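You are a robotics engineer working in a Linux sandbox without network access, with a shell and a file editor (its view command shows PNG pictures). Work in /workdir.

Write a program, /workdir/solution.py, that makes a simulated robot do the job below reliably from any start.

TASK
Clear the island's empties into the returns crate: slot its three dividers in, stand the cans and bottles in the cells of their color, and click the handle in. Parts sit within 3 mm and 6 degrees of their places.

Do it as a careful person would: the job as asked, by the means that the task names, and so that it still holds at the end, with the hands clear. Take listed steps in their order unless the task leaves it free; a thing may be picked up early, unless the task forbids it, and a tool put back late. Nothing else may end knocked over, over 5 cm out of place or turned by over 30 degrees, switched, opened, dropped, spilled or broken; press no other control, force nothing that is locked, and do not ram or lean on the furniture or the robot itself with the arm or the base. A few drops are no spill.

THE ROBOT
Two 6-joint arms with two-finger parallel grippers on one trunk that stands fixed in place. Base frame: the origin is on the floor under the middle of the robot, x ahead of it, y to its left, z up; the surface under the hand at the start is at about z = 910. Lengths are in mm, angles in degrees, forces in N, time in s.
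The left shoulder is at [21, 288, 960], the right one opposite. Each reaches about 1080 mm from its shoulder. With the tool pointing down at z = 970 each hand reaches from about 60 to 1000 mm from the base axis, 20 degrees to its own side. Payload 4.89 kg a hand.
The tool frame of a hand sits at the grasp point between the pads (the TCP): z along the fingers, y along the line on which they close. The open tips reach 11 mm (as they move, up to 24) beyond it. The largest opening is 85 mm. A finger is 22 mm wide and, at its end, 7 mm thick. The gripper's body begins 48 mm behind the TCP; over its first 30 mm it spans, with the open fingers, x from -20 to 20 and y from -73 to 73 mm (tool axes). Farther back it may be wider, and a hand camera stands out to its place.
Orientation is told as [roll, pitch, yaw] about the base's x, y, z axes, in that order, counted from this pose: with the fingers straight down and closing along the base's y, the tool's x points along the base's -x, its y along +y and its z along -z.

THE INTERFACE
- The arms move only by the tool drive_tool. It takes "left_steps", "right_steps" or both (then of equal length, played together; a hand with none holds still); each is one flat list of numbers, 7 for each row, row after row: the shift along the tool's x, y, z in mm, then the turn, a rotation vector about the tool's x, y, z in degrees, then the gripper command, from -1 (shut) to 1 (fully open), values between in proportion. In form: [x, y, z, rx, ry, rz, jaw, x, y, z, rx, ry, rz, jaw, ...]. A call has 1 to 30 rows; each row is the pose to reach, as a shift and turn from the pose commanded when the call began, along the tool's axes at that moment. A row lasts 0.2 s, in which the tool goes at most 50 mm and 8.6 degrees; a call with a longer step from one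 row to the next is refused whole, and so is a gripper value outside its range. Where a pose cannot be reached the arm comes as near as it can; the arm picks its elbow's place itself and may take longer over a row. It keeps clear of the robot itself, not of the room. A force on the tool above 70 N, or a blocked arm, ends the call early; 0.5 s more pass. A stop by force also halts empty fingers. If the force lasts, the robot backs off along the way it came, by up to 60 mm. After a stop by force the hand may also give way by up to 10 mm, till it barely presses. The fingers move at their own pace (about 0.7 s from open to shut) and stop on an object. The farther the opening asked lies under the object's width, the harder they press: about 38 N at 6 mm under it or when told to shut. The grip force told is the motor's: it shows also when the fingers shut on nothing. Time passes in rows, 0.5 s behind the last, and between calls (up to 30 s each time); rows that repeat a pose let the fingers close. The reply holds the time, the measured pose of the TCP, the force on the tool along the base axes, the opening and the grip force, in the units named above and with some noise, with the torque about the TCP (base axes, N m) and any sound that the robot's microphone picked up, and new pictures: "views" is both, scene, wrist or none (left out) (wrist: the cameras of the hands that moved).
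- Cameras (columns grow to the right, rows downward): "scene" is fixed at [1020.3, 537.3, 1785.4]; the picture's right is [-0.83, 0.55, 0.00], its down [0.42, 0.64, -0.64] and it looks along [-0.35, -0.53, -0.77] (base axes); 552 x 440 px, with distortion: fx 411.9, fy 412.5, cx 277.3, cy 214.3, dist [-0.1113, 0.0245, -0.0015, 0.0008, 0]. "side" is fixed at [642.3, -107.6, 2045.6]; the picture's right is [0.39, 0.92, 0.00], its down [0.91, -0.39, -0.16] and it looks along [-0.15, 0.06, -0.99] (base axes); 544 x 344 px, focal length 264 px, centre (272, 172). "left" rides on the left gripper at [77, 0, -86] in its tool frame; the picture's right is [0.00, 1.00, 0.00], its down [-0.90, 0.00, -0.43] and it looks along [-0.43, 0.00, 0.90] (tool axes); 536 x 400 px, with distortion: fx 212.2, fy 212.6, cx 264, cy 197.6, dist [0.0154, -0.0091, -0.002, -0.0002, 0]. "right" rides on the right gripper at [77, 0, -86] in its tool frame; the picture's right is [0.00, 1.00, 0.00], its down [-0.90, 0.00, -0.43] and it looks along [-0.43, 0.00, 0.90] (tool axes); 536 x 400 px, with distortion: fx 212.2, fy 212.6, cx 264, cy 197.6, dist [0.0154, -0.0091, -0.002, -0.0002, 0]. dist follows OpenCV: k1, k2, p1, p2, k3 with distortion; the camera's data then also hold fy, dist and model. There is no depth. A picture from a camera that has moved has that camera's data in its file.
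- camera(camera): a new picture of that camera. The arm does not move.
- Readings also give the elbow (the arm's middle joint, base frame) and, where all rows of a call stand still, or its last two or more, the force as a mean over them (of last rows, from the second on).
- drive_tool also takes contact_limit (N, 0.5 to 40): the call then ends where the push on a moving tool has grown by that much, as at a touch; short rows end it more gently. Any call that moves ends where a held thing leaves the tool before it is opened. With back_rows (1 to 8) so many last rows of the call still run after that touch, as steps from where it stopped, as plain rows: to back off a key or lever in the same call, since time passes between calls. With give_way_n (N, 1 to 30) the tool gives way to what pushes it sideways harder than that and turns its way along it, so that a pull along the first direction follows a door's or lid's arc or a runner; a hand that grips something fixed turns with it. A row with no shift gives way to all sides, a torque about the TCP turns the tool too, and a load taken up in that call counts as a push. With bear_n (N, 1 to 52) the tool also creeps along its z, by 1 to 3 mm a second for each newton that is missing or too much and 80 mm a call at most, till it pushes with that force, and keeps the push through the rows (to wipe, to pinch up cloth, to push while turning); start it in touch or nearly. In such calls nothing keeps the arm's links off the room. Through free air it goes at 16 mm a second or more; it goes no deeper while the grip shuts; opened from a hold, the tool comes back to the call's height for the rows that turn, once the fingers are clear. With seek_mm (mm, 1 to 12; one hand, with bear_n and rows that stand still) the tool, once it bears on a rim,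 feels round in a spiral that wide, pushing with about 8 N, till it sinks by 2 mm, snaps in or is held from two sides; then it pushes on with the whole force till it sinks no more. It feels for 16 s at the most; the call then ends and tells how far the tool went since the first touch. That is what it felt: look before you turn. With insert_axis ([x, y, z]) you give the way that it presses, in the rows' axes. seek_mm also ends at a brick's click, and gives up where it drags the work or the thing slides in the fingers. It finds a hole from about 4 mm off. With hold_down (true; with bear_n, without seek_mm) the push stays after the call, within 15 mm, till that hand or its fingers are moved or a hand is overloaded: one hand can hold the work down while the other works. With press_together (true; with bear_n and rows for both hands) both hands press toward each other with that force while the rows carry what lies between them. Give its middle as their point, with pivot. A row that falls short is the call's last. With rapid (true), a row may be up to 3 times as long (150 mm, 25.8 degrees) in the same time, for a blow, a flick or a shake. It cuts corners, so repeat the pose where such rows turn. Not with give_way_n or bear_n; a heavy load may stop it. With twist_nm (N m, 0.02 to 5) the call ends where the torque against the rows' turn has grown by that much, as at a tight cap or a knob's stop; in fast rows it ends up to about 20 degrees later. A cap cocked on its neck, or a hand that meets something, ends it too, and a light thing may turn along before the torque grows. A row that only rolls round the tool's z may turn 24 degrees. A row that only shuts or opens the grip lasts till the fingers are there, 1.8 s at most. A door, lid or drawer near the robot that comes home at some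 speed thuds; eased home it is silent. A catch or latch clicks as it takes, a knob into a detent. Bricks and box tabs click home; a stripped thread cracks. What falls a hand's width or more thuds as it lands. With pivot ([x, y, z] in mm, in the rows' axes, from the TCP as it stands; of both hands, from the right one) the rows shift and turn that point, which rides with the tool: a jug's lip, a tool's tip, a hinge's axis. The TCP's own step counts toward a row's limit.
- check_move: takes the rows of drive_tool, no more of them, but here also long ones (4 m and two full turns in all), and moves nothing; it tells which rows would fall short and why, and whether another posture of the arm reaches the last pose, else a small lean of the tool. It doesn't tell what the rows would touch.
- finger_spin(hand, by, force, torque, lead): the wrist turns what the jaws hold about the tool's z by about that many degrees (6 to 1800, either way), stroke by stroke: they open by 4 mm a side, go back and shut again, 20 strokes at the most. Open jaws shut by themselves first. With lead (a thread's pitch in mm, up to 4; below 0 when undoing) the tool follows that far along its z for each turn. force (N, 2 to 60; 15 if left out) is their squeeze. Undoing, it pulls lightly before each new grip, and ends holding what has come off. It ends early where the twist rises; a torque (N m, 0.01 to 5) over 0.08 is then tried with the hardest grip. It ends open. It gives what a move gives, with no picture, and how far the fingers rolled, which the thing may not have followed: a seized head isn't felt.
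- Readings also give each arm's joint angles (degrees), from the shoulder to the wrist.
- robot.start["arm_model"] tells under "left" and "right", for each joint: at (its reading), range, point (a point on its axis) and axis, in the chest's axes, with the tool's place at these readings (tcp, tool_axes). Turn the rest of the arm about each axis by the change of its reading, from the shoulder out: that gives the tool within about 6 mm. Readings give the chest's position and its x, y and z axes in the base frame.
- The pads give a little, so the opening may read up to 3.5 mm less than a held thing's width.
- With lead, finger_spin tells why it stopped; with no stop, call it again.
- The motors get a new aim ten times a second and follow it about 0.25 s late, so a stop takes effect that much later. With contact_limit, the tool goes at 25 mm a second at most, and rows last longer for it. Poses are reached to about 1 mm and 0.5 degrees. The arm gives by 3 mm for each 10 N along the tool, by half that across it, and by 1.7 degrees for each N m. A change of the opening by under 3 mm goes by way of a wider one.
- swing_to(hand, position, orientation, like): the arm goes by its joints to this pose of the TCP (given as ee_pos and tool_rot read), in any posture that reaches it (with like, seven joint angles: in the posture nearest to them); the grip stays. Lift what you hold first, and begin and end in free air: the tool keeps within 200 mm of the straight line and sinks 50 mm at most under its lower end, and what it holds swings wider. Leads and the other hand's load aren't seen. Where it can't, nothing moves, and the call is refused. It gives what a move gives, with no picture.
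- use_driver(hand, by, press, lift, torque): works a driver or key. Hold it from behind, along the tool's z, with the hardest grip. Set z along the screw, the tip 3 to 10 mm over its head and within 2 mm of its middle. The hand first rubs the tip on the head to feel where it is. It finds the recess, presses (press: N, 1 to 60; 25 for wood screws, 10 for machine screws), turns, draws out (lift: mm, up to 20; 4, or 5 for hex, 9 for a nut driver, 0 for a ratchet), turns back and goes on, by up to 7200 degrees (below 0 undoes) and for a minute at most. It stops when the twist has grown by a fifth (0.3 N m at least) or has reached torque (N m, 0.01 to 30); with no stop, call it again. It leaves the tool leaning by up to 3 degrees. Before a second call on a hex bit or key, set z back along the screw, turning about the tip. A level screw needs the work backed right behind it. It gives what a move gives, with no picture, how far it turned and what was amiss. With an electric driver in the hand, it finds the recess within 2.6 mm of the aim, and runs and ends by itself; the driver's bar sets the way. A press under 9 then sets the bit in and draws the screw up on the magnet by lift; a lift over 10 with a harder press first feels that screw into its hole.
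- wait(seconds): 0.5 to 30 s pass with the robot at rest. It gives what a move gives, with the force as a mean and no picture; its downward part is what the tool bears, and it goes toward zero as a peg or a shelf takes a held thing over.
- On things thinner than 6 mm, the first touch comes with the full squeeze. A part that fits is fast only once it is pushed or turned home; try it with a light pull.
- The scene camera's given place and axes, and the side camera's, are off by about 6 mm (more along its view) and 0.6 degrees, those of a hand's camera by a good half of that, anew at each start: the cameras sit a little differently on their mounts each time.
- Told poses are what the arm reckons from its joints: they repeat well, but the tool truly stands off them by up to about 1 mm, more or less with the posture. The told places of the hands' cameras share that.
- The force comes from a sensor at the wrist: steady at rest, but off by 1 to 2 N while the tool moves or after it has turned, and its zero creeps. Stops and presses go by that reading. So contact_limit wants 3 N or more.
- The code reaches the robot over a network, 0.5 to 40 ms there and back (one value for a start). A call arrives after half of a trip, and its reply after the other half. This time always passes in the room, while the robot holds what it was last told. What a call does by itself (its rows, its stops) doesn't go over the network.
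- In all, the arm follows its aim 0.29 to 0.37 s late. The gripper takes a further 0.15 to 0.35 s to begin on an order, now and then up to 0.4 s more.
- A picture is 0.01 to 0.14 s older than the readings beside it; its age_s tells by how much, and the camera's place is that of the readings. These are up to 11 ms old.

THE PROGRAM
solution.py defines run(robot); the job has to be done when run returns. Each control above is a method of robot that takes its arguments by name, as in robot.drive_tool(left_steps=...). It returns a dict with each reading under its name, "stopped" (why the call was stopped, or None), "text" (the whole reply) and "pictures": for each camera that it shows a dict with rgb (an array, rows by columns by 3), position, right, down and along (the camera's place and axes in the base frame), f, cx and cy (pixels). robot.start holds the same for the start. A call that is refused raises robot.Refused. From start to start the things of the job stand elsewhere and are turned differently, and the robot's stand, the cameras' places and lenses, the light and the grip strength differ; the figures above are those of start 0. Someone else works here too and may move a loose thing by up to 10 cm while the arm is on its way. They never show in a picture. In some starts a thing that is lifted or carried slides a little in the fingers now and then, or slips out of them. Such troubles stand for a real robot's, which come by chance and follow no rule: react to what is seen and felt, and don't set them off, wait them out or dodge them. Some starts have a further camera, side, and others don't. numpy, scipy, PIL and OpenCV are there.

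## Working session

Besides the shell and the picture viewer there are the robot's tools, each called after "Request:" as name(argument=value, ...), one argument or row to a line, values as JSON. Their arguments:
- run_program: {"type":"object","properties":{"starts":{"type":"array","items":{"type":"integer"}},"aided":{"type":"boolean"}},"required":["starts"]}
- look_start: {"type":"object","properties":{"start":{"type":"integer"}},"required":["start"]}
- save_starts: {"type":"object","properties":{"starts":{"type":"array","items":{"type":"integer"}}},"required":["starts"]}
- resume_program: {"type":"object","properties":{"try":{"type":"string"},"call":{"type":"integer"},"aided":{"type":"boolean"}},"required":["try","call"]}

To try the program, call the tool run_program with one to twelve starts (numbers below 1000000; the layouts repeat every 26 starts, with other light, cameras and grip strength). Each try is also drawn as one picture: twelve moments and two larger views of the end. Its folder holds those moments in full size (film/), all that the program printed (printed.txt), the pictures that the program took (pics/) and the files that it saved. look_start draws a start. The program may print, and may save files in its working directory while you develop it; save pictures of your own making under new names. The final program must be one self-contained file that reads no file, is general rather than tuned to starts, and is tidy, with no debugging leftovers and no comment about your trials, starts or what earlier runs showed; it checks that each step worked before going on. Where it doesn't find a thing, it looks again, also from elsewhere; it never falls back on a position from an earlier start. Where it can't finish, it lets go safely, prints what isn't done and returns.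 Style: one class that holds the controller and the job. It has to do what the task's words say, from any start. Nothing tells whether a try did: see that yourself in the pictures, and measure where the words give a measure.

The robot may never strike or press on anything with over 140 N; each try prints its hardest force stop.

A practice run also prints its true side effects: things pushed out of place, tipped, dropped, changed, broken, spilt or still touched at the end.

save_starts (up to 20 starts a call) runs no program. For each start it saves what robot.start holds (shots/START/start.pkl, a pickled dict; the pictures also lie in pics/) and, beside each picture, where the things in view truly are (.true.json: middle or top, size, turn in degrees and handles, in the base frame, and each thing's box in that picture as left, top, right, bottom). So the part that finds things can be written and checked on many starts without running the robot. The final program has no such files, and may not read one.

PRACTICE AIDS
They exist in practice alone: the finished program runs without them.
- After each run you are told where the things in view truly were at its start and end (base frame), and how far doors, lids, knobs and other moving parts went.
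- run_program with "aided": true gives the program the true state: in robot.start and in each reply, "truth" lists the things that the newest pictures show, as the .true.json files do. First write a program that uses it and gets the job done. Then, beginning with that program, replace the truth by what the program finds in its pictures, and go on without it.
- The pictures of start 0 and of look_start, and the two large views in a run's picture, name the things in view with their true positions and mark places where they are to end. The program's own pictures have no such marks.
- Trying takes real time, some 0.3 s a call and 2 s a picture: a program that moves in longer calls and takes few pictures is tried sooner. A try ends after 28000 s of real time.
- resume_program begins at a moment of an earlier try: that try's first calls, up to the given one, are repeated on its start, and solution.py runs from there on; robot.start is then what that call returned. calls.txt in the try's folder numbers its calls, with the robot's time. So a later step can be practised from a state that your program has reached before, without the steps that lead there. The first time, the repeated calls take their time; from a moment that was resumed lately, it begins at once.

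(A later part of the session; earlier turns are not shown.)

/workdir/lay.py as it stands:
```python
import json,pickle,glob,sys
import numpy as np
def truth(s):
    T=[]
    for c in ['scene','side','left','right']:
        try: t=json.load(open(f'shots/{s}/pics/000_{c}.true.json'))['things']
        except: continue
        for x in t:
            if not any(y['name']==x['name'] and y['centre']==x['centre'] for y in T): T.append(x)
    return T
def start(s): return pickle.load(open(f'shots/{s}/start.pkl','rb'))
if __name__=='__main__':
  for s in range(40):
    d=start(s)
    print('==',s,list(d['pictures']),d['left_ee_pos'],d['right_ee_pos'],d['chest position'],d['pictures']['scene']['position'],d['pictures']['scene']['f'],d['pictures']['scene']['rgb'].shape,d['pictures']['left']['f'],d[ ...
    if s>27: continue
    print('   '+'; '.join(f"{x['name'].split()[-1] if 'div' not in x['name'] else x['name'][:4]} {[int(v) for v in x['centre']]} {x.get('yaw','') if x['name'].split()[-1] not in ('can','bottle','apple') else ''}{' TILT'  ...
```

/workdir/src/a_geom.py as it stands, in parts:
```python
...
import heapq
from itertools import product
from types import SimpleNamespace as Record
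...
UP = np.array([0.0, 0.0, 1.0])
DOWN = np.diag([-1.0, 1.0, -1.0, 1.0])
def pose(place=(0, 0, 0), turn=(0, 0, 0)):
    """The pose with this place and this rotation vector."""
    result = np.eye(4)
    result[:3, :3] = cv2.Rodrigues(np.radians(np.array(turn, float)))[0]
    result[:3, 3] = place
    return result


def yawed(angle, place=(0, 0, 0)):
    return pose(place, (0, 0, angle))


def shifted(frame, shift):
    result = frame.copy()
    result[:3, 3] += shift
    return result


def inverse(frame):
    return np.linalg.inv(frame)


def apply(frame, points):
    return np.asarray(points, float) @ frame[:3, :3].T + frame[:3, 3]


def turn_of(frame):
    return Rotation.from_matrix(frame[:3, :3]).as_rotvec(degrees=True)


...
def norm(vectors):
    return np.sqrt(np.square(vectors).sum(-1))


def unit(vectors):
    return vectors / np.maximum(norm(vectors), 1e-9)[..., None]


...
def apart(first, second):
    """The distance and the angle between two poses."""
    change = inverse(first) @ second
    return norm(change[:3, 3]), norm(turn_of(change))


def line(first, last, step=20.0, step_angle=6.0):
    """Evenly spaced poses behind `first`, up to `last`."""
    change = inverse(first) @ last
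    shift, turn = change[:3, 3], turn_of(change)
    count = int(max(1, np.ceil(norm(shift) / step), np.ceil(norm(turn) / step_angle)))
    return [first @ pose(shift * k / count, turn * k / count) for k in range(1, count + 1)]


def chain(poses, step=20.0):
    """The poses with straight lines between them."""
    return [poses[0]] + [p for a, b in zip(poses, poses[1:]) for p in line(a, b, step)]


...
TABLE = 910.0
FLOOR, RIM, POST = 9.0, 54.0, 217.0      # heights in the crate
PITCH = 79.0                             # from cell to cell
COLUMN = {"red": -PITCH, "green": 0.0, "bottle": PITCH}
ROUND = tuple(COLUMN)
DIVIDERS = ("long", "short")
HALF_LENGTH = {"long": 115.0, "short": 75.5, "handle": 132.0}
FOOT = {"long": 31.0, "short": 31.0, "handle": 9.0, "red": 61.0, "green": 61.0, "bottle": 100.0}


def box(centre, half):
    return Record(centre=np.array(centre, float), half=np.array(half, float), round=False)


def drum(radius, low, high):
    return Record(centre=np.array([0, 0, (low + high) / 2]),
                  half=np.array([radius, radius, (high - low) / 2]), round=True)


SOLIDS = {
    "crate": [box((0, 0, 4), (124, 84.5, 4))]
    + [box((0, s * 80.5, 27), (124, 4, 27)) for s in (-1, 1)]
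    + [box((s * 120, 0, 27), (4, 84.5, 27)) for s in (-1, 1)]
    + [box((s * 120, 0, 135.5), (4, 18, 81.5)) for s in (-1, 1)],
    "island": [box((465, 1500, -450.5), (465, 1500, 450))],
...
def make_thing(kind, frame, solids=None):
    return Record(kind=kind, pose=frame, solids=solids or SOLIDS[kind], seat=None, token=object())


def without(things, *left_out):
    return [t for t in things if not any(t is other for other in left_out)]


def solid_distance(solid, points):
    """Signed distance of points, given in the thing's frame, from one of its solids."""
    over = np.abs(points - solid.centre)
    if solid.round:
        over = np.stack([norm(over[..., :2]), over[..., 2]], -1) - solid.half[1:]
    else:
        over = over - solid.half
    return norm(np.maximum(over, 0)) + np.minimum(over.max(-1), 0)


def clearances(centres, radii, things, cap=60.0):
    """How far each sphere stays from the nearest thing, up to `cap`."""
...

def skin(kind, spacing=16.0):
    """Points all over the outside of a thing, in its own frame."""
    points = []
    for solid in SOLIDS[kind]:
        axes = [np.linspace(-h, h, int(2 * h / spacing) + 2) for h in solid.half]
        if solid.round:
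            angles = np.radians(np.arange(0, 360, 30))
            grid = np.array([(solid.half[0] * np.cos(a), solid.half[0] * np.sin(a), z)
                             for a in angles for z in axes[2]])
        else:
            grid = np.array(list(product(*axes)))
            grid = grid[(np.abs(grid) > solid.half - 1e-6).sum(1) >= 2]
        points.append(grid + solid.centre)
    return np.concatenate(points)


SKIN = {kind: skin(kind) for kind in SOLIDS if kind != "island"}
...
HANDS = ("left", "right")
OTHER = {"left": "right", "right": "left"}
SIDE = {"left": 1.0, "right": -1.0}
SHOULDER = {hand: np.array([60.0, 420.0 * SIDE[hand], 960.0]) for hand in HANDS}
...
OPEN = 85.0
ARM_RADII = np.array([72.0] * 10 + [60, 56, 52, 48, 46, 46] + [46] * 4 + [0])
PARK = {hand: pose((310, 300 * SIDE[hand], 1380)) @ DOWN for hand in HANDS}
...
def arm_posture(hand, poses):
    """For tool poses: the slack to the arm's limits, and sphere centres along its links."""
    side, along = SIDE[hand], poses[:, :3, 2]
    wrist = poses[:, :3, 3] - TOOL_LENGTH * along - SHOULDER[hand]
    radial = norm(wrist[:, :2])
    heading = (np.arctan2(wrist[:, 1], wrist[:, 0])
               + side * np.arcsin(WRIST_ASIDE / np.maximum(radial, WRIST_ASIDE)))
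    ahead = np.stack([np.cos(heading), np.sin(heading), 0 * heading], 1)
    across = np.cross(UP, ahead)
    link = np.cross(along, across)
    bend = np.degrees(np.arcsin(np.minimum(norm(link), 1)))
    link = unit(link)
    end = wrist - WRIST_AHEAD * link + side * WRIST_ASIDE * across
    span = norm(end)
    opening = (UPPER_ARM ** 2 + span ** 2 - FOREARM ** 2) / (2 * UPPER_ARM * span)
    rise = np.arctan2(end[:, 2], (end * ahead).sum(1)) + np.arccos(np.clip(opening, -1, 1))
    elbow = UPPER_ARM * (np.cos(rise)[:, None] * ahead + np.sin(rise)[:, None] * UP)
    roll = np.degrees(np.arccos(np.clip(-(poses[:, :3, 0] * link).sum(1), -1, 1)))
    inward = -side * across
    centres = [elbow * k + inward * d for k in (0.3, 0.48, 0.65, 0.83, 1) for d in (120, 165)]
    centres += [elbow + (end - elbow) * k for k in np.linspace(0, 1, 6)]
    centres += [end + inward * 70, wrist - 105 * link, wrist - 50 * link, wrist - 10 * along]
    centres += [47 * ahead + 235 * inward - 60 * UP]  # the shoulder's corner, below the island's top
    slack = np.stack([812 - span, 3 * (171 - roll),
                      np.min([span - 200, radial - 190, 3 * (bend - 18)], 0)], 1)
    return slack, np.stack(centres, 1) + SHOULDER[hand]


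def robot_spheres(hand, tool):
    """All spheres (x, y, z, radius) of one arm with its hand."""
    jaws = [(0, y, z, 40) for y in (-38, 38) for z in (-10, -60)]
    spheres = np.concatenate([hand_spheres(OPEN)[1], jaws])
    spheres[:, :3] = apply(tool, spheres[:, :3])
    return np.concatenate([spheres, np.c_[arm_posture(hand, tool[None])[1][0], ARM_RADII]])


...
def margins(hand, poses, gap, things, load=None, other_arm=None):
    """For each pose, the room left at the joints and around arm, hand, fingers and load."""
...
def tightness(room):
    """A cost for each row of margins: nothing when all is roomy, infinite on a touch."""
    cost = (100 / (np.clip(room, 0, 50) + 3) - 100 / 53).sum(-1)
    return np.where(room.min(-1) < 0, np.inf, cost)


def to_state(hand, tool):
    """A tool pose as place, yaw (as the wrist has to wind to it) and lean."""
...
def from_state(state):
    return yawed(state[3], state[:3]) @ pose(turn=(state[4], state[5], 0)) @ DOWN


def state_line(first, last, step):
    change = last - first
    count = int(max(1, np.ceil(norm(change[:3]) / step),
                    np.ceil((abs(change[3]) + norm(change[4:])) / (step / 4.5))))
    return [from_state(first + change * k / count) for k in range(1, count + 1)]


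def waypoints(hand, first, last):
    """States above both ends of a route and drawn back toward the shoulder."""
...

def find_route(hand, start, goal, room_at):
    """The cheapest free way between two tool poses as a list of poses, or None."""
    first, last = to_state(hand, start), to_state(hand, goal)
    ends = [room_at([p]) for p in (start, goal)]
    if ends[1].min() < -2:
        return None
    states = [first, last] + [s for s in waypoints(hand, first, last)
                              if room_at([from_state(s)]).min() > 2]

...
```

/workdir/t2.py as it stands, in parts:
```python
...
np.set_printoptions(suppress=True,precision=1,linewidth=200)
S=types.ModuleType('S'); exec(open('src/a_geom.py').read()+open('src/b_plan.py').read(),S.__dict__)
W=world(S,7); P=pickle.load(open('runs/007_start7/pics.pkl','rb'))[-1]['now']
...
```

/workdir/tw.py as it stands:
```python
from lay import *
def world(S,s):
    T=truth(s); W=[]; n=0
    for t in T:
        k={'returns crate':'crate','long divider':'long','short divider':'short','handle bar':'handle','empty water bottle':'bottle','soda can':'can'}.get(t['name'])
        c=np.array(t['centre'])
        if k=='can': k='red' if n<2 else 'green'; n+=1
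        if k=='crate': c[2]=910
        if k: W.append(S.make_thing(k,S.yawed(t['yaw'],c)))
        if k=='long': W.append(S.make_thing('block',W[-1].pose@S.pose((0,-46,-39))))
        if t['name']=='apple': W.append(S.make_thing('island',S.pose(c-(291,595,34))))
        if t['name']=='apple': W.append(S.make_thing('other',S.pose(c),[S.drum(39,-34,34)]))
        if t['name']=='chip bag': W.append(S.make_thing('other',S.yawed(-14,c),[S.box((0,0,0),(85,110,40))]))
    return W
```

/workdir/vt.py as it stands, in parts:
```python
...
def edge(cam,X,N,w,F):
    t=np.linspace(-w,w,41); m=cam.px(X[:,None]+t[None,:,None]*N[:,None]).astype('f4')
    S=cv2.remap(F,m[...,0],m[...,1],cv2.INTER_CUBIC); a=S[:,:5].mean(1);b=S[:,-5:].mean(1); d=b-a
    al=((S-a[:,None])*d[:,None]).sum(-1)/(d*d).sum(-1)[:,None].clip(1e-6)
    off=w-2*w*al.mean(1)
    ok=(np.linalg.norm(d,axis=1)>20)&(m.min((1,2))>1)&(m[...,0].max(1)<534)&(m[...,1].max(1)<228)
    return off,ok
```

View /workdir/v/a.png

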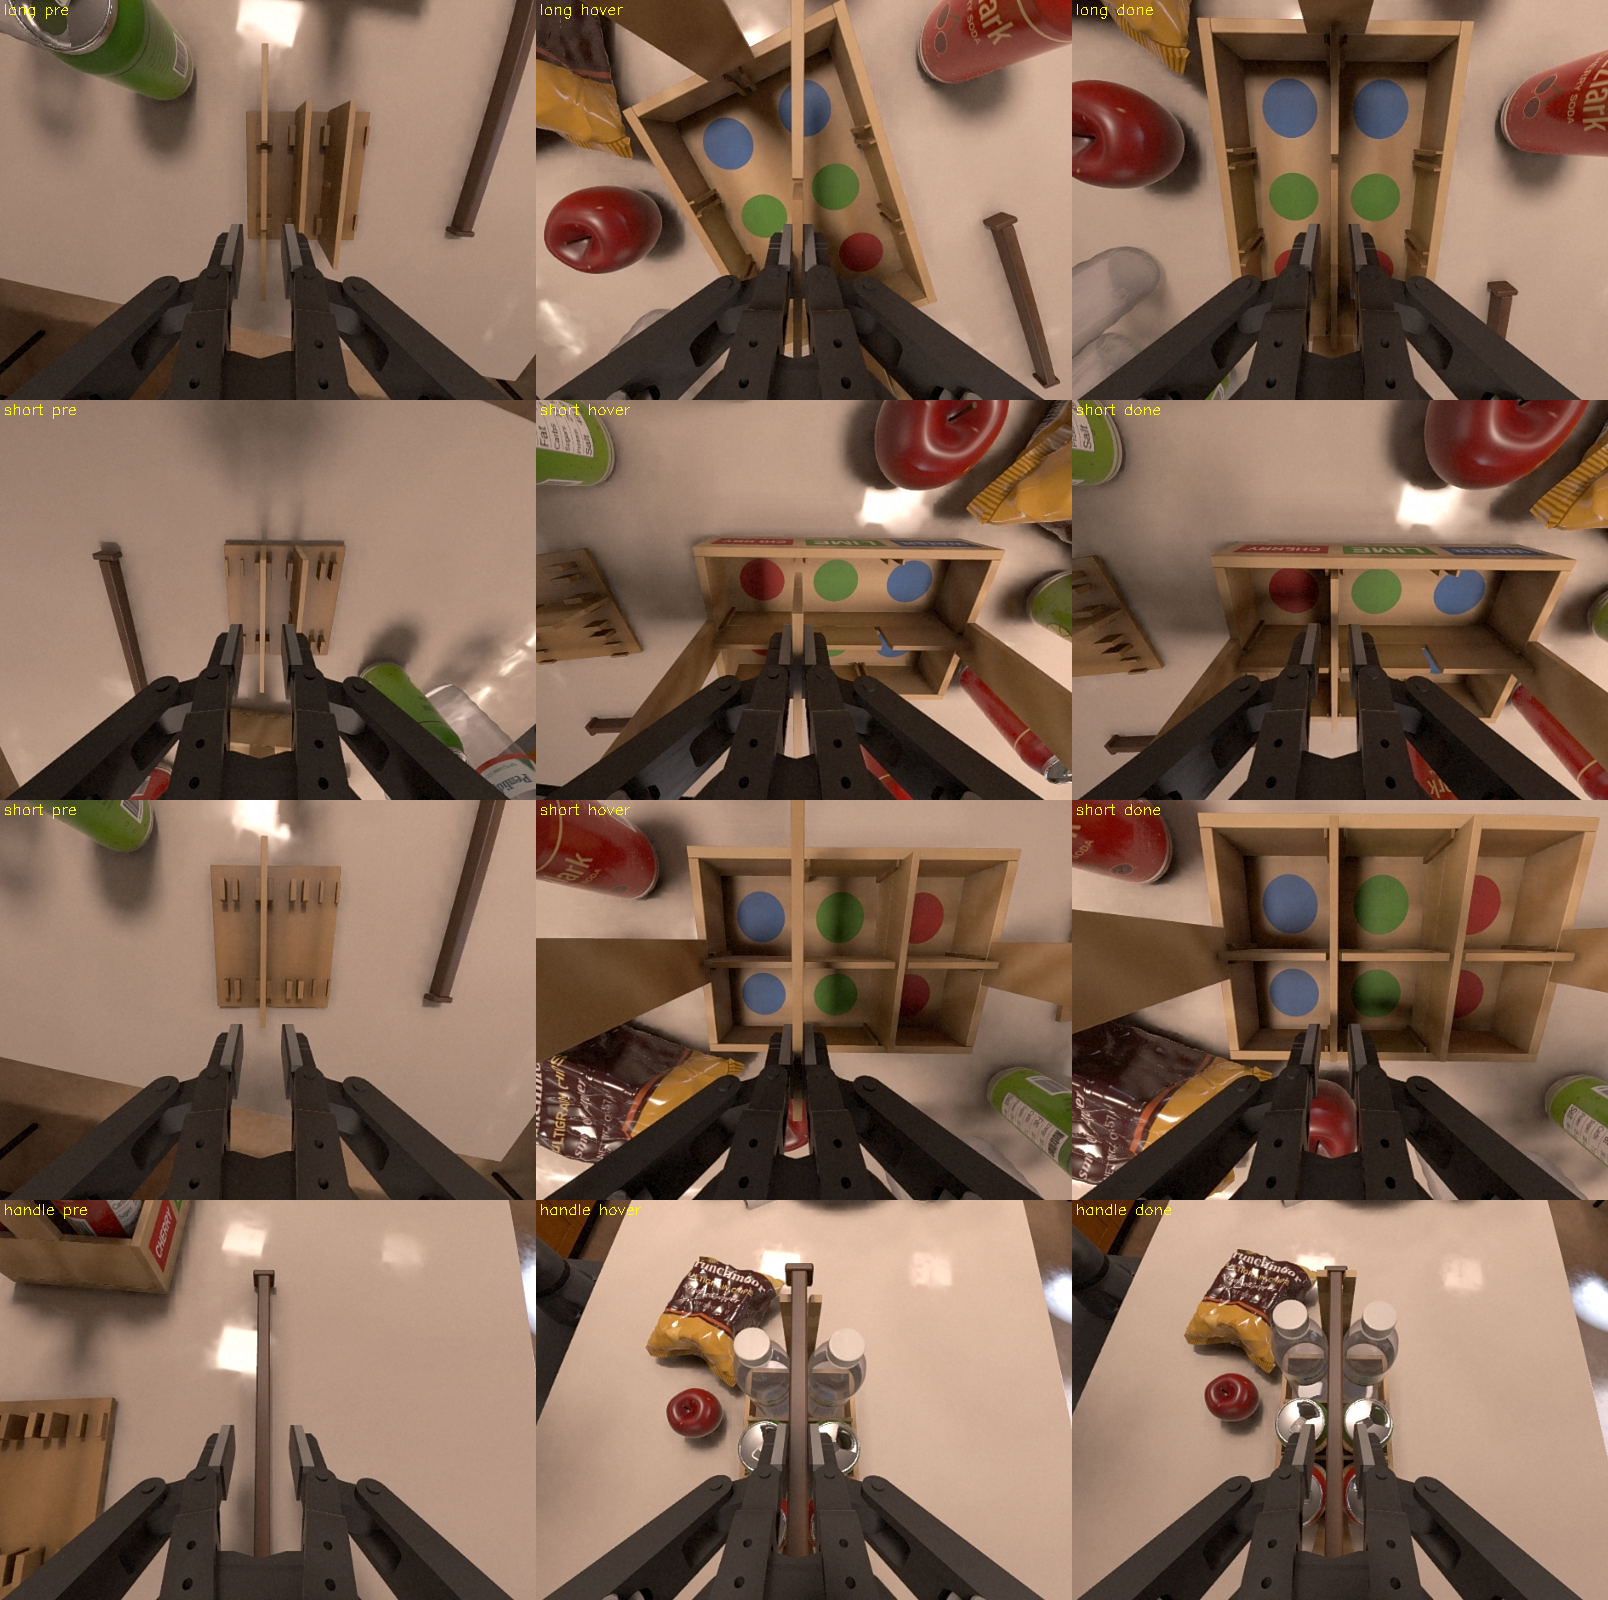

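```bash
cd /workdir && python - <<'EOF'
s=open('src/a_geom.py').read()
def rep(a,b):
    global s
    assert s.count(a)==1,(s.count(a),a)
    s=s.replace(a,b)
rep('''FOOT = {"long": 31.0, "short": 31.0, "handle": 9.0, "red": 61.0, "green": 61.0, "bottle": 100.0}
''','''FOOT = {"crate": 0.0, "block": 0.0, "long": 31.0, "short": 31.0, "handle": 9.0,
        "red": 61.0, "green": 61.0, "bottle": 100.0}
''')
rep('''    return Record(centre=np.array(centre, float), half=np.array(half, float), round=False)''','''    return Record(shape="box", centre=np.array(centre, float), half=np.array(half, float))''')
rep('''    return Record(centre=np.array([0, 0, (low + high) / 2]),
                  half=np.array([radius, radius, (high - low) / 2]), round=True)''','''    return Record(shape="drum", centre=np.array([0, 0, (low + high) / 2]),
                  half=np.array([radius, radius, (high - low) / 2]))''')
rep('''solids=solids or SOLIDS[kind], seat=None, token=object())''','''solids=solids or SOLIDS[kind], seat=None, tries=0,
                  token=object())''')
rep('''    if solid.round:
        over =''','''    if solid.shape == "drum":
        over =''')
rep('''        if solid.round:
            angles''','''        if solid.shape == "drum":
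            angles''')
rep('''def skin(kind''','''def passage(solid, eye, points, grow):
    """How much of each line of sight runs through a solid; all is in the thing's frame."""
    origin, rays, half = eye - solid.centre, points - eye + 1e-9, solid.half + grow
    ends = np.sort([(-half - origin) / rays, (half - origin) / rays], 0)
    if solid.shape == "drum":
        square = np.square(rays[:, :2]).sum(1)
        middle = -(rays[:, :2] @ origin[:2]) / square
        spread = middle ** 2 - (origin[:2] @ origin[:2] - half[0] ** 2) / square
        ends[:, :, 0] = middle + np.sqrt(np.maximum(spread, 0)) * [[-1], [1]]
    return np.maximum(ends[1].min(1).clip(0, 1) - ends[0].max(1).clip(0, 1), 0) * norm(rays)


def hidden(eye, points, things, grow=0.0):
    """Which points the things, grown by so much, hide from the eye."""
    result = np.zeros(len(points), bool)
    for thing in things:
        into = inverse(thing.pose)
        for solid in thing.solids:
            result |= passage(solid, apply(into, eye), apply(into, points), grow) > 0.3
    return result


def skin(kind''')
rep('''ARM_RADII = np.array([72.0] * 10 + [60, 56, 52, 48, 46, 46] + [46] * 4 + [0])''','''ARM_RADII = np.r_[np.repeat([72, 72, 74, 78, 78, 62, 60, 59, 58, 57, 55, 52], 2), [46] * 4, 0]''')
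rep('''    centres += [elbow + (end - elbow) * k for k in np.linspace(0, 1, 6)]''','''    centres += [elbow + (end - elbow) * k / 6 + inward * d for k in range(7) for d in (-25, 15)]''')
a=s.index('def find_route')
s=s[:a]+'''def scattered(first, last, count):
    """Random states around both ends of a route, for ways out of a tight corner."""
    random = np.random.default_rng(count)
    spread = random.uniform(0.2, 1.5, (count, 1)) * (90, 90, 70, 35, 16, 16)
    steps = random.normal((0, 0, 0.8, 0, 0, 0), 1, (count, 6)) * spread
    return [*(first + steps), *(last + steps)]


def search_route(states, room_at):
    """The cheapest free way from the first state to the second by any others, or None."""
    ends = [room_at([from_state(state)]) for state in states[:2]]

    def length(a, b):
        change = states[a] - states[b]
        return norm(change[:3]) + 1.5 * abs(change[3]) + 3 * norm(change[4:])

    def price(a, b):
        poses = np.array(state_line(states[a], states[b], 14.0))
        room = room_at(poses)
        for end, own in enumerate(ends):
            if end in (a, b) and own.min() < 1:
                close = norm(poses[:, :3, 3] - states[end][:3]) < 30
                count = min(room.shape[1], own.shape[1])
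                room[close, :count] += np.maximum(1 - own[0, :count], 0)
        return length(a, b) + 25 + 2.5 * tightness(room).sum()

    parent, queue = {}, [(0.0, True, 0.0, 0, 0)]
    while queue and 1 not in parent:
        _, priced, cost, node, before = heapq.heappop(queue)
        if node in parent:
            continue
        if not priced:
            cost += price(before, node)
            if np.isfinite(cost):
                heapq.heappush(queue, (cost + 1.5 * length(node, 1), True, cost, node, before))
            continue
        parent[node] = before
        for after in set(range(len(states))) - set(parent):
            guess = cost + 1.3 * length(node, after) + 25 + 1.5 * length(after, 1)
            heapq.heappush(queue, (guess, False, cost, after, node))
    if 1 not in parent:
        return None
    poses, node = [], 1
    while node:
        poses = state_line(states[parent[node]], states[node], 34.0) + poses
        node = parent[node]
        poses = [from_state(states[node])] * bool(node) + poses
    return poses


def find_route(hand, start, goal, gap, things, load=None, other_arm=None):
    """A free way between two tool poses as a list of poses, or None."""
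    def room_at(poses):
        return margins(hand, poses, gap, things, load, other_arm)

    if room_at([goal]).min() < -3:
        return None
    states = [to_state(hand, start), to_state(hand, goal)]
    for more in (waypoints(hand, *states), scattered(*states, 80), scattered(*states, 200)):
        states += [state for state in more if room_at([from_state(state)]).min() > 2]
        route = search_route(states, room_at)
        if route:
            return route
    return None
'''
open('src/a_geom.py','w').write(s)
EOF
cat > src/b_plan.py <<'EOF'


# ------------------------------------------------------------------------- grips and seats

APPROACH, RETREAT, LIFT = pose((0, 0, -50)), pose((0, 0, -50)), 30.0
EYE = np.array([77.0, 0.0, -86.0])       # the hand's camera in the tool frame
SIGHT = unit(np.array([-0.11, 0.0, 1.0]))  # the middle of its view past the fingers
SET_DOWN = [[pose((0, 0, 35)), np.eye(4)]]


def grip_at(point, back, tilt, width, opening, cost=0.0):
    """A way to hold a thing: the tool leans about the jaws' line, `back` behind a point on it."""
    return Record(pose=pose(point, (0, -tilt, 0)) @ pose((0, 0, back)) @ DOWN, width=width,
                  opening=opening, cost=cost + (tilt / 20) ** 2 + max(tilt, 0) / 15)


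def grips(kind):
    """The ways to hold a thing of this kind, the best first."""
    if kind in DIVIDERS:
        places = (0, -20, 20, -62, 62) if kind == "long" else (-30, 30, -42, 42)
        found = [grip_at((x, 0, 17.5), 8, tilt, 5, 24, abs(x) / 8)
                 for x in places for tilt in range(-40, 41, 10)]
    elif kind == "handle":
        found = [grip_at((x, 0, abs(tilt) / 5.5 - 2.5), 20, tilt, 12, 34, abs(x) / 5)
                 for x in (0, -40, 40) for tilt in range(-50, 51, 10)]
    elif kind == "crate":
        found = [grip_at((x, y, 38), 10, tilt, 8, 44, abs(x) / 20)
                 for x in (0, -79, 79) for y in (-80.5, 80.5) for tilt in range(-60, 61, 15)]
    elif kind == "bottle":
        found = [grip_at((0, 0, 98), 8, tilt, 30, 60) for tilt in range(-75, 76, 15)]
    else:
        found = [grip_at((0, 0, 37), 0, tilt, 65, OPEN) for tilt in range(-75, 76, 15)]
    return sorted(found, key=lambda grip: grip.cost)


def turns_of(kind):
    """The turns about its own z that leave a thing's shape as it is."""
    return [yawed(a) for a in range(0, 360, 15 if kind in ROUND else 180)]


def seats(kind):
    """Where things of this kind belong, in the crate's frame."""
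    if kind in ROUND:
        return [pose((COLUMN[kind], s * PITCH / 2, FLOOR + FOOT[kind])) for s in (-1, 1)]
    if kind == "short":
        return [yawed(90, (s * PITCH / 2, 0, FLOOR + FOOT[kind])) for s in (-1, 1)]
    return [pose((0, 0, FLOOR + FOOT[kind] if kind == "long" else POST - 11))]


def entries(kind):
    """Ways into the seat, each as poses of the thing relative to it."""
    if kind == "long":  # it only just fits between the posts, so it turns in low down
        return [[yawed(a, (0, 0, 60)), pose((0, 0, 60)), np.eye(4)] for a in (-24, 24)]
    height = {"short": 76, "handle": 36}.get(kind, 80)
    return [[pose((0, 0, height)), np.eye(4)]]


def load_spheres(kind, in_hand):
    points = apply(in_hand, SKIN[kind])
    return np.c_[points, np.zeros(len(points))]


def way_cost(hand, poses, gap, things):
    if max(p[2, 2] for p in poses) > -0.2 or arm_posture(hand, np.array(poses))[0].min() < 0:
        return np.inf
    return float(tightness(margins(hand, chain(poses, 25.0), gap, things).min(0)))


def cheapest(options):
    return sorted((o for o in options if np.isfinite(o.cost)), key=lambda o: o.cost)


def pick_options(hand, thing, grip, things):
    """Ways to take the thing with this grip, the cheapest first."""
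    options, others = [], without(things, thing)
    for turn in turns_of(thing.kind):
        tool = thing.pose @ turn @ grip.pose
        way = [tool @ APPROACH, tool, shifted(tool, LIFT * UP)]
        options.append(Record(cost=way_cost(hand, way, grip.opening, others), turn=turn, tools=way))
    return cheapest(options)


def place_options(hand, kind, grip, goals, ways, things):
    """Ways to bring a thing to one of the goals with this grip, the cheapest first."""
    options = []
    for goal, way, turn in product(goals, ways, turns_of(kind)):
        tools = [goal.pose @ step @ turn @ grip.pose for step in way]
        cost = way_cost(hand, tools + [tools[-1] @ RETREAT], grip.width + 12, things)
        options.append(Record(cost=cost, goal=goal, way=[step @ turn for step in way], tools=tools))
    return cheapest(options)


def plan_carry(thing, goals, ways, things):
    """The best way for one hand to carry the thing to one of the goals, or None."""
    plans, others = [], without(things, thing)
    for grip, hand in product(grips(thing.kind), HANDS):
        picks = pick_options(hand, thing, grip, things)
        places = picks and place_options(hand, thing.kind, grip, goals, ways, others)
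        plans += [Record(cost=grip.cost + pick.cost + place.cost, hand=hand, thing=thing, grip=grip,
                         pick=pick, place=place) for pick in picks[:1] for place in places[:1]]
    for plan in cheapest(plans)[:6]:
        hand, grip, load = plan.hand, plan.grip, load_spheres(thing.kind, inverse(plan.grip.pose))
        if (find_route(hand, plan.pick.tools[0], PARK[hand], grip.opening, things) and
                find_route(hand, plan.pick.tools[2], plan.place.tools[0], grip.width, others, load)):
            return plan
    return None


def free_spots(thing, things):
    """Goals on the open island for the thing, the handiest first."""
    island = next(t for t in things if t.kind == "island")
    headings = [0] if thing.kind in ROUND else range(0, 180, 30)
    frames = np.array([yawed(a, (x, y, TABLE + FOOT[thing.kind])) for a in headings
                       for x in range(330, 931, 30) for y in range(-600, 601, 30)])
    outline = np.array([apply(frame, SKIN[thing.kind][::5]) for frame in frames])
    inland = solid_distance(island.solids[0], apply(inverse(island.pose), outline - 450 * UP))
    room = clearances(outline, 0.0, without(things, thing, island), 90.0).min(1)
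    reach = np.min([norm(frames[:, :3, 3] - SHOULDER[hand]) for hand in HANDS], 0)
    cost = np.maximum(reach - 720, 0) / 3 + norm(frames[:, :3, 3] - thing.pose[:3, 3]) / 15 - room
    spots = []
    for k in np.argsort(cost):
        if room[k] > 25 and inland[k].max() < -50 and len(spots) < 14 and all(
                sum(apart(frames[k], spot.pose)) > 85 for spot in spots):
            spots.append(Record(pose=frames[k], seat=None))
    return spots


def plan_detour(moved, thing, goals, things):
    """The best way to set `moved` down so that the thing can then go to a goal, or None."""
    home, plans = moved.pose, []
    for spot in free_spots(moved, things):
        plan = plan_carry(moved, [spot], SET_DOWN, things)
        moved.pose = spot.pose
        onward = plan and plan_carry(thing, goals, entries(thing.kind), things)
        moved.pose = home
        if onward:
            plan.cost += onward.cost
            plans.append(plan)
        if len(plans) == 2:
            break
    return min(plans, key=lambda p: p.cost, default=None)


def seats_in_reach(frame, fixed, limit):
    """Whether, with the crate standing so, each seat can be served at a cost below the limit."""
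    things = fixed + [make_thing("crate", frame)]

    def served(kind, seat):
        goals = [Record(pose=frame @ seat)]
        return any(option.cost + grip.cost < limit for grip, hand in product(grips(kind), HANDS)
                   for option in place_options(hand, kind, grip, goals, entries(kind), things))

    return all(served(kind, seat) for kind in (*DIVIDERS, "handle", *ROUND) for seat in seats(kind))


def plan_drag(crate, things):
    """The shortest way to draw the crate over the island to where all seats are in reach."""
    others, fixed = without(things, crate), [t for t in things if t.kind in ("island", "clutter")]
    standing = [t for t in others if t.kind != "island"]
    holds = cheapest(Record(cost=grip.cost + pick.cost, hand=hand, thing=crate, grip=grip, pick=pick)
                     for grip, hand in product(grips("crate"), HANDS)
                     for pick in pick_options(hand, crate, grip, things))
    steps = product(range(-360, 121, 30), range(-240, 241, 30), range(-60, 61, 15))
    for x, y, angle in sorted(steps, key=lambda s: np.hypot(s[0], s[1]) + 1.5 * abs(s[2])):
        way = line(crate.pose, shifted(crate.pose, (x, y, 0)) @ yawed(angle))
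        swept = np.array([apply(frame, SKIN["crate"][::2]) for frame in way])
        room = clearances(swept, 0.0, standing)
        if room.min() > 18 and room[-1].min() > 35 and seats_in_reach(way[-1], fixed, 28):
            for plan in holds:
                plan.way = [frame @ plan.pick.turn @ plan.grip.pose for frame in way]
                if np.isfinite(way_cost(plan.hand, plan.way, plan.grip.opening, others)):
                    return plan
    return None


def view_options(hand, thing, things, distance, lean):
    """Tool poses from which the hand's camera sees the thing, about so far off and so aslant."""
    slants = [(0, 0)] + list(product((15, 30, 45, 60), range(0, 360, 30)))
    choices = list(product(slants, range(0, 360, 30), (0, 60, 140, 260)))
    centre, others = thing.pose[:3, 3], without(things, thing)
    poses = np.array([yawed(side, centre) @ pose(turn=(0, slant, 0)) @ yawed(yaw) @ DOWN
                      @ pose(-EYE - (distance + more) * SIGHT) for (slant, side), yaw, more in choices])
    costs = np.array([abs(slant - lean) / 6 + more / 20 for (slant, _), _, more in choices])
    able = arm_posture(hand, poses)[0].min(1) > 15
    poses, costs = poses[able], costs[able]
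    if not able.any():
        return []
    costs += tightness(margins(hand, poses, OPEN, things) - 15) / 2
    points, options = apply(thing.pose, SKIN[thing.kind][::3]), []
    for k in np.argsort(costs)[:200]:
        covered = hidden(apply(poses[k], EYE), points + UP, others).mean()
        options.append(Record(cost=costs[k] + 14 * covered, hand=hand, tool=poses[k]))
    return cheapest(options)
EOF
```

```text
(no output)
```

```bash
cd /workdir && cat > src/e_job.py <<'EOF'


# ---------------------------------------------------------------------------------- the job

STAGES = (("long",), ("short",), ("green", "red", "bottle"), ("handle",))
NAMES = {"long": "long divider", "short": "short divider", "green": "green can", "red": "red can",
         "bottle": "bottle", "handle": "handle", "crate": "crate"}
SURVEY = (((470, 480, 1370), 10), ((600, 170, 1320), 22))  # left tool's place and forward lean
UNSEEN = make_thing("clutter", pose((900, 0, TABLE)), [box((0, 0, 0), (560, 900, POST + 8))])


class CratePacker:
    """Controls the robot and does the job. A step that goes wrong raises RuntimeError."""

    def __init__(self, robot):
        self.robot, self.readings = robot, robot.start
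        self.aim = {hand: self.tool(hand) for hand in HANDS}
        self.opening = dict.fromkeys(HANDS, OPEN)
        self.mounts = {camera: np.eye(4) for camera in robot.start["pictures"]}
        self.things, self.crate, self.hold = [UNSEEN], None, None

    # ---- moving

    def tool(self, hand):
        frame = pose(self.readings[hand + "_ee_pos"])
        angles = self.readings[hand + "_tool_rot"]
        frame[:3, :3] = Rotation.from_euler("xyz", angles, degrees=True).as_matrix()
        return frame @ DOWN

    def gap(self, hand):
        return float(np.clip(self.readings[hand + "_finger_gap"], 0, OPEN))

    def drive(self, hand, poses, **options):
        """Drives the tool through the poses; tells why it stopped early, if it did."""
        while poses:
            poses = line(self.aim[hand], poses[0], 45, 8) + poses[1:]
            part, poses, rows = poses[:30], poses[30:], []
            for step in inverse(self.aim[hand]) @ np.array(part):
                rows += [*step[:3, 3], *turn_of(step), 2 * self.opening[hand] / OPEN - 1]
            steps = {hand + "_steps": [float(number) for number in rows]}
            self.readings = self.robot.drive_tool(**steps, **options)
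            self.aim[hand] = self.tool(hand) if self.readings["stopped"] else part[-1]
            if self.hold and self.hold.hand == hand:
                self.hold.thing.pose = self.tool(hand) @ self.hold.pose
            if self.readings["stopped"]:
                return self.readings["stopped"]
        return None

    def settle(self, hand, goal):
        """Brings the tool, which is at rest in free air, exactly to a pose close by."""
        self.aim[hand] = self.tool(hand)
        self.drive(hand, line(self.aim[hand], goal, 8, 3) + [goal] * 2)

    def feel_to(self, hand, goal, limit=7.0):
        """Goes straight toward the goal until a touch; tells how far from the goal it ended."""
        self.drive(hand, line(self.aim[hand], goal, 4, 2) + [goal], contact_limit=limit)
        return sum(apart(self.tool(hand), goal))

    def route(self, hand, goal):
        things, load = self.things, None
        if self.hold and self.hold.hand == hand:
            things = without(things, self.hold.thing)
            load = load_spheres(self.hold.thing.kind, self.hold.pose)
        other_arm = robot_spheres(OTHER[hand], self.tool(OTHER[hand]))
        return find_route(hand, self.tool(hand), goal, self.gap(hand), things, load, other_arm)

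    def move(self, hand, goal, route=None):
        """Takes the tool to the goal, clear of everything."""
        route = route or self.route(hand, goal)
        if not route:
            raise RuntimeError(f"the {hand} hand has no free way")
        stopped = self.drive(hand, route + [goal] * 2)
        if stopped or sum(apart(self.tool(hand), goal)) > 8:
            self.aim[hand] = self.tool(hand)
            raise RuntimeError(f"the {hand} hand didn't arrive: {stopped or 'it fell short'}")

    def park(self, hand):
        if sum(apart(self.tool(hand), PARK[hand])) > 10:
            self.move(hand, PARK[hand])

    def set_jaws(self, hand, opening):
        if opening != self.opening[hand]:
            self.opening[hand] = opening
            self.drive(hand, [self.aim[hand]])

    # ---- looking

    def snap(self, camera):
        if camera in HANDS:
            self.drive(camera, [self.aim[camera]], views="wrist")
            reply = self.readings
        else:
            reply = self.robot.camera(camera=camera)
        return self.view_of(camera, reply)

    def look_at(self, thing, hands, distance, lean, taken=()):
        """A close picture of the thing, from another side than the views already taken."""
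        options = [o for hand in hands for o in view_options(hand, thing, self.things, distance, lean)]
        for option in options:
            way, turn = apart(self.tool(option.hand), option.tool)
            option.cost += way / 300 + turn / 90
            option.cost += sum(max(0, 100 - apart(view.tool, option.tool)[1]) / 6 for view in taken)
            if thing.kind in DIVIDERS:
                sight = unit(apply(inverse(thing.pose) @ option.tool, EYE))
                option.cost += 12 * abs(sight[0]) + 12 * max(0, 0.4 - abs(sight[1]))
        for option in cheapest(options)[:5]:
            self.park(OTHER[option.hand])
            route = self.route(option.hand, option.tool)
            if route:
                self.move(option.hand, option.tool, route)
                self.set_jaws(option.hand, OPEN)
                return self.snap(option.hand)
        raise RuntimeError(f"no hand can get a view of the {NAMES[thing.kind]}")

    def overview(self):
        """Pictures of the whole island, from both hands and the fixed cameras."""
        views = []
        for hand in HANDS:
            self.park(hand)
            self.set_jaws(hand, OPEN)
            views.append(self.snap(hand))
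        views += [self.snap(camera) for camera in self.mounts if camera not in HANDS]
        for hand in HANDS:
            for (x, y, z), lean in SURVEY:
                self.move(hand, pose((x, y * SIDE[hand], z), (0, -lean, 0)) @ DOWN)
                views.append(self.snap(hand))
            self.park(hand)
        return views

    # ---- handling

    def close_on(self, hand, kind, width):
        """Shuts the jaws on a thing; tells whether they hold it."""
        if kind in ("red", "green"):  # an empty can dents, so the jaws close in gently
            for opening in (width + 3, width - 0.2, width - 3.3):
                self.set_jaws(hand, opening)
            return self.readings[hand + "_finger_force"] > 2.5
        self.set_jaws(hand, 0.0)
        return abs(self.gap(hand) - width) < 2.5

    def release(self, hand, width):
        """Opens the jaws a little and draws the hand back."""
        self.hold = None
        self.set_jaws(hand, min(width + 12, OPEN))
        self.drive(hand, line(self.aim[hand], self.aim[hand] @ RETREAT, 10))

    def take(self, plan):
        """Grips the plan's thing where it stands."""
        hand, thing, grip = plan.hand, plan.thing, plan.grip

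        def target():
            return thing.pose @ plan.pick.turn @ grip.pose

        self.park(OTHER[hand])
        self.set_jaws(hand, grip.opening)
        self.move(hand, target() @ APPROACH)
        if not self.measure(thing, self.snap(hand)):
            raise RuntimeError(f"the {NAMES[thing.kind]} isn't where it was")
        self.settle(hand, target() @ APPROACH)
        if self.feel_to(hand, target()) > 3 or not self.close_on(hand, thing.kind, grip.width):
            self.set_jaws(hand, grip.opening)
            self.drive(hand, line(self.aim[hand], target() @ APPROACH, 10))
            raise RuntimeError(f"the fingers missed the {NAMES[thing.kind]}")
        self.hold = Record(hand=hand, thing=thing, grip=grip, origin=thing.pose,
                           pose=inverse(grip.pose), view=self.snap(hand))
        thing.views = []

    def put(self, place):
        """Brings the held thing to its goal, feels it in and lets go."""
        hand, thing, seat = self.hold.hand, self.hold.thing, place.goal.seat

        def way(offset=(0, 0, 0)):
            goal = place.goal.pose if seat is None else self.crate.pose @ seats(thing.kind)[seat]
            return [goal @ pose(offset) @ step @ inverse(self.hold.pose) for step in place.way]

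        self.move(hand, way()[0])
        for offset in retries(thing.kind):
            view = self.snap(hand)
            self.check_hold(view)
            if seat is not None:
                self.check_crate(view)
            tools = way(offset)
            self.settle(hand, tools[0])
            passed = list(takewhile(lambda tool: self.feel_to(hand, tool) < 12, tools[1:]))
            if len(passed) == len(tools) - 1:
                if thing.kind == "handle" and seat is not None:
                    self.click_in(hand, tools[-1])
                self.release(hand, self.hold.grip.width)
                return
            self.drive(hand, chain([self.aim[hand]] + passed[::-1] + tools[:1], 8))
        raise RuntimeError(f"the {NAMES[thing.kind]} doesn't go in")

    def click_in(self, hand, tool):
        """Presses the handle into its forks."""
        self.drive(hand, line(self.aim[hand], shifted(tool, -6 * UP), 1.0), contact_limit=18)
        self.drive(hand, [tool] * 2)

    def carry(self, plan):
        self.take(plan)
        hand = plan.hand
        self.drive(hand, line(self.aim[hand], shifted(self.aim[hand], LIFT * UP), 8))
        self.put(plan.place)
        self.check_placed(plan.thing, hand, plan.place.goal)

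    def bring_crate_near(self):
        """Draws the crate over the island if it stands too far off to be packed."""
        fixed = [t for t in self.things if t.kind in ("island", "clutter")]
        if seats_in_reach(self.crate.pose, fixed, 45):
            return
        plan = plan_drag(self.crate, self.things)
        if not plan:
            raise RuntimeError("the crate is out of reach")
        self.take(plan)
        self.hold.pose = inverse(plan.pick.turn @ plan.grip.pose)
        self.drive(plan.hand, chain([self.aim[plan.hand]] + plan.way, 8))
        self.release(plan.hand, plan.grip.width + 12)
        self.measure(self.crate, self.snap(plan.hand))

    # ---- the steps in their order

    def open_goals(self, kind):
        filled = [t.seat for t in self.things if t.kind == kind]
        return [Record(pose=self.crate.pose @ seat, seat=number)
                for number, seat in enumerate(seats(kind)) if number not in filled]

    def next_plan(self, waiting):
        """The next carry: straight to a seat, else by way of a free spot, else clearing the way."""
        for kind in dict.fromkeys(t.kind for t in waiting):
            goals, alike = self.open_goals(kind), [t for t in waiting if t.kind == kind]
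            plans = [plan_carry(t, goals, entries(kind), self.things) for t in alike]
            direct = cheapest(plan for plan in plans if plan)
            if direct:  # of two cans the awkward one goes first, while there is room for a slanted hand
                return direct[-1 if kind in ROUND else 0]
            for thing in alike * (kind not in DIVIDERS):
                plan = plan_detour(thing, thing, goals, self.things)
                if plan:
                    return plan
        loose = [t for t in self.things if t.kind in (*ROUND, "handle") and t.seat is None]
        for thing in waiting:
            goals = self.open_goals(thing.kind)
            for other in without(loose, thing):
                if plan_carry(thing, goals, entries(thing.kind), without(self.things, other)):
                    plan = plan_detour(other, thing, goals, self.things)
                    if plan:
                        return plan
        return None

    def complete(self, kinds):
        """Seats all things of these kinds."""
        while True:
            waiting = [t for kind in kinds for t in self.things if t.kind == kind and t.seat is None]
            if not waiting:
                return
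            plan = self.next_plan([t for t in waiting if t.tries < 6])
            if not plan:
                raise RuntimeError(f"found no way to seat the {NAMES[waiting[0].kind]}")
            try:
                if plan.thing.views:
                    plan.thing.tries += 1
                    self.carry(plan)
                else:
                    self.inspect(plan.thing, [plan.hand])
            except RuntimeError as trouble:
                print(f"Trying again: {trouble}.")
                self.recover(plan.thing, plan.hand)

    def work(self):
        self.discover(self.overview())
        self.bring_crate_near()
        for hand in HANDS:
            self.calibrate(hand)
        for kinds in STAGES:
            self.complete(kinds)
            self.check_stage(kinds)
EOF
python - <<'EOF'
s=open('/workdir/src/a_geom.py').read()
s=s.replace("from itertools import product","from itertools import product, takewhile").replace("token=object())","views=[], token=object())")
open('/workdir/src/a_geom.py','w').write(s)
s=open('/workdir/src/b_plan.py').read()
s=s.replace('''def load_spheres''','''def retries(kind):
    """Small offsets from the goal, to try in turn if the thing catches on an edge."""
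    if kind in ROUND:
        return [(0, 0, 0)] * 2 + [(x, y, 0) for x in (-4, 4) for y in (-4, 4)]
    return [(x, 0, 0) for x in (0, 1.2, -1.2, 2.6, -2.6)]


def load_spheres''')
open('/workdir/src/b_plan.py','w').write(s)
EOF
cat > fake.py <<'EOF'
# kinematic offline run of the job's planning
import sys,time,types
from tw import *
S=types.ModuleType('S'); exec(''.join(open(f'src/{f}.py').read() for f in('a_geom','b_plan','e_job')),S.__dict__)
np.set_printoptions(suppress=True,precision=0,linewidth=200)
class F(S.CratePacker):
    def __init__(s,n):
        s.T=None; s.n=n; super().__init__(S.Record(start=start(n))); s.T=dict(s.aim); s.rows=0; s.calls=0; s.log=[]; s.pics=0
    def tool(s,h): return s.T[h] if s.T else super().tool(h)
    def gap(s,h): return s.hold.grip.width if s.hold and s.hold.hand==h else s.opening[h]
    def drive(s,h,P,**k):
        s.T[h]=s.aim[h]=P[-1]; s.rows+=len(P); s.calls+=1+len(P)//31
        if S.arm_posture(h,np.array(P))[0].min()<-1: s.log.append('REACH!')
        if s.hold and s.hold.hand==h: s.hold.thing.pose=P[-1]@s.hold.pose
    def snap(s,c): s.pics+=1; return S.Record(tool=s.T.get(c),camera=c)
    def close_on(s,*a): return True
    def discover(s,v):
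        s.things=world(S,s.n); s.crate=s.things[0]
    def measure(s,t,v): t.views.append(v); return True
    def inspect(s,t,hands): s.measure(t,s.look_at(t,hands,250,25))
    def calibrate(s,h):
        V=[]
        for k in range(3): V.append(s.look_at(s.crate,[h],330,0,V))
        if '-v' in sys.argv: print(h,[(S.to_state(h,v.tool)) for v in V])
    def check_hold(s,v): pass
    def check_crate(s,v): pass
    def check_stage(s,k): pass
    def check_placed(s,t,h,g): t.seat=g.seat
    def recover(s,t,h): s.log.append('RECOVER'); t.tries+=1; t.pose=s.hold.origin if s.hold else t.pose; s.hold=None
    def take(s,p):
        s.log.append(f"{p.thing.kind[:3]}:{p.hand[0]}{round(np.degrees(np.arcsin(p.grip.pose[0,2]))):+d}({p.cost:.0f})"+(f"->{p.way[-1][:2,3]-p.way[0][:2,3]}" if p.thing is s.crate else '' if p.place.goal.seat is not None else f"->{p.place.goal.pose[:2,3]}"))
        super().take(p)
for n in eval(sys.argv[1]):
    t0=time.time(); f=F(n)
    try:
        f.work()
        for h in S.HANDS: f.park(h)
    except RuntimeError as e: f.log.append('FAIL '+str(e))
    print(n,' '.join(f.log),'sim %.0fs cpu %.0fs'%(f.rows*.2+f.calls*.5,time.time()-t0),flush=True)
EOF
python - <<'EOF'
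s=open('/workdir/tw.py').read()
s=s.replace("'other'","'clutter'").replace("        if t['name']=='chip bag'","        if t['name']=='apple': W.append(S.make_thing('clutter',S.pose(c+(180,-595+1100+300,40)),[S.box((0,0,0),(400,300,80))]))\n        if t['name']=='chip bag'")
open('/workdir/tw.py','w').write(s)
EOF
export OMP_NUM_THREADS=1 OPENBLAS_NUM_THREADS=1; (timeout 560 python fake.py "range(0,26,2)" > o0.txt 2>&1 & timeout 560 python fake.py "range(1,26,2)" > o1.txt 2>&1; wait); cat o0.txt o1.txt
```

```text
0 lon:r-10(13) sho:r+0(17) sho:r-10(10) gre:l+0(2) gre:l+0(2) red:l+15(5) red:l-60(28)->[780. 390.] red:l+15(12) bot:l-15(1) bot:l-15(2) han:r-30(14) sim 399s cpu 82s
2 lon:r-10(12) sho:r+0(17) sho:r-20(11) gre:l-45(10) gre:l+0(2) red:l+15(12) red:l+15(12) bot:l+0(1) bot:l+0(1) han:r-30(13) sim 374s cpu 66s
4 lon:r-10(13) sho:r+0(17) sho:l-10(11) gre:l+0(4) gre:l+0(2) red:l+15(8) red:l+15(12) bot:l+0(1) bot:l+0(1) han:r-30(14) sim 375s cpu 90s
6 lon:l-10(12) sho:r-10(17) sho:r-20(10) gre:l+0(3) gre:l+0(4) red:l+30(20) red:l+15(38) bot:l-15(1) bot:l-15(2) han:r-40(14) sim 388s cpu 62s
8 lon:r-10(12) sho:r+0(16) sho:r-10(10) gre:l+0(2) gre:l+0(4) red:l+15(8) bot:l-30(3) bot:l-15(2) FAIL found no way to seat the red can sim 314s cpu 228s
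1 lon:r-10(12) sho:r+0(17) sho:r-10(11) gre:l-15(7) gre:l+0(4) red:r+15(6) red:l+15(12) bot:l+0(1) bot:l+0(1) han:r-30(13) sim 386s cpu 82s
3 lon:l-10(13) sho:r-10(18) sho:l-10(15) gre:l-15(4) gre:l+0(2) red:l+30(21) red:l+15(19) bot:l+0(1) bot:l-15(2) han:r-40(16) sim 386s cpu 82s
5 lon:r-10(11) sho:r+0(17) sho:r-10(9) gre:l+0(4) gre:l+0(2) red:l+15(5) red:l+15(12) bot:l+0(1) bot:l+0(1) han:r-40(23) sim 378s cpu 69s
7 lon:r-10(13) sho:r+0(17) sho:l+20(17) gre:l+0(2) gre:l+0(2) red:r+30(27) red:l+15(14) bot:l+0(1) bot:l-15(2) han:r-30(14) sim 388s cpu 66s
9 lon:r-10(13) sho:r+0(17) sho:r-20(15) gre:l-15(6) gre:l+15(7) red:l+15(9) red:l+0(60)->[ 450. -150.] red:r+0(60) bot:l-30(3) bot:l-30(8) han:r-30(13) sim 420s cpu 109s
11 lon:r-10(11) sho:r+0(16) sho:r+10(10) gre:l-15(3) gre:l+0(2) red:r+15(7) red:l+30(33) bot:r-15(2) bot:l-15(3) han:r-40(14) sim 392s cpu 60s
13 lon:l-10(13) sho:l-10(17) sho:r-10(9) gre:l-30(7) gre:l+0(2) red:l+15(7) red:l+15(12) bot:l+0(1) bot:l+0(1) han:r-40(14) sim 362s cpu 67s
```

```bash
cd /workdir && cat > t3.py <<'EOF'
import types,time,sys
from tw import *
np.set_printoptions(suppress=True,precision=0,linewidth=200)
S=types.ModuleType('S'); exec(open('src/a_geom.py').read()+open('src/b_plan.py').read(),S.__dict__)
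for s in (3,6,8,9,10,14,20,22):
    W=world(S,s); C=W[0]; W=[t for t in W if t.kind in('crate','island','clutter')]
    W+=[S.make_thing(k,C.pose@x) for k in S.DIVIDERS for x in S.seats(k)]
    for extra in ([],[S.make_thing('green',C.pose@x) for x in S.seats('green')]):
      for x in S.seats('red'):
        o=[(o.cost+g.cost,h,g,o) for g in S.grips('red') for h in S.HANDS for o in S.place_options(h,'red',g,[S.Record(pose=C.pose@x)],S.entries('red'),W+extra)]
        if not o: print(s,len(extra),'none'); continue
        c,h,g,o=min(o,key=lambda a:a[0])
        if c>12: print(s,len(extra),(C.pose@x)[:2,3],h,round(np.degrees(np.arcsin(g.pose[0,2]))),round(c),S.margins(h,S.chain(o.tools),77,W+extra).min(0))
EOF
python t3.py
```

```text
9 0 [806. -60.] left 30 17 [  9. 278. 128. 309.  60.  41.  11.]
9 2 [806. -60.] left -30 27 [  9. 208. 128. 309.  60.   3.  11.]
22 2 [709.   4.] right 15 13 [ 10. 102. 185. 290.  60.  25.  15.]
```

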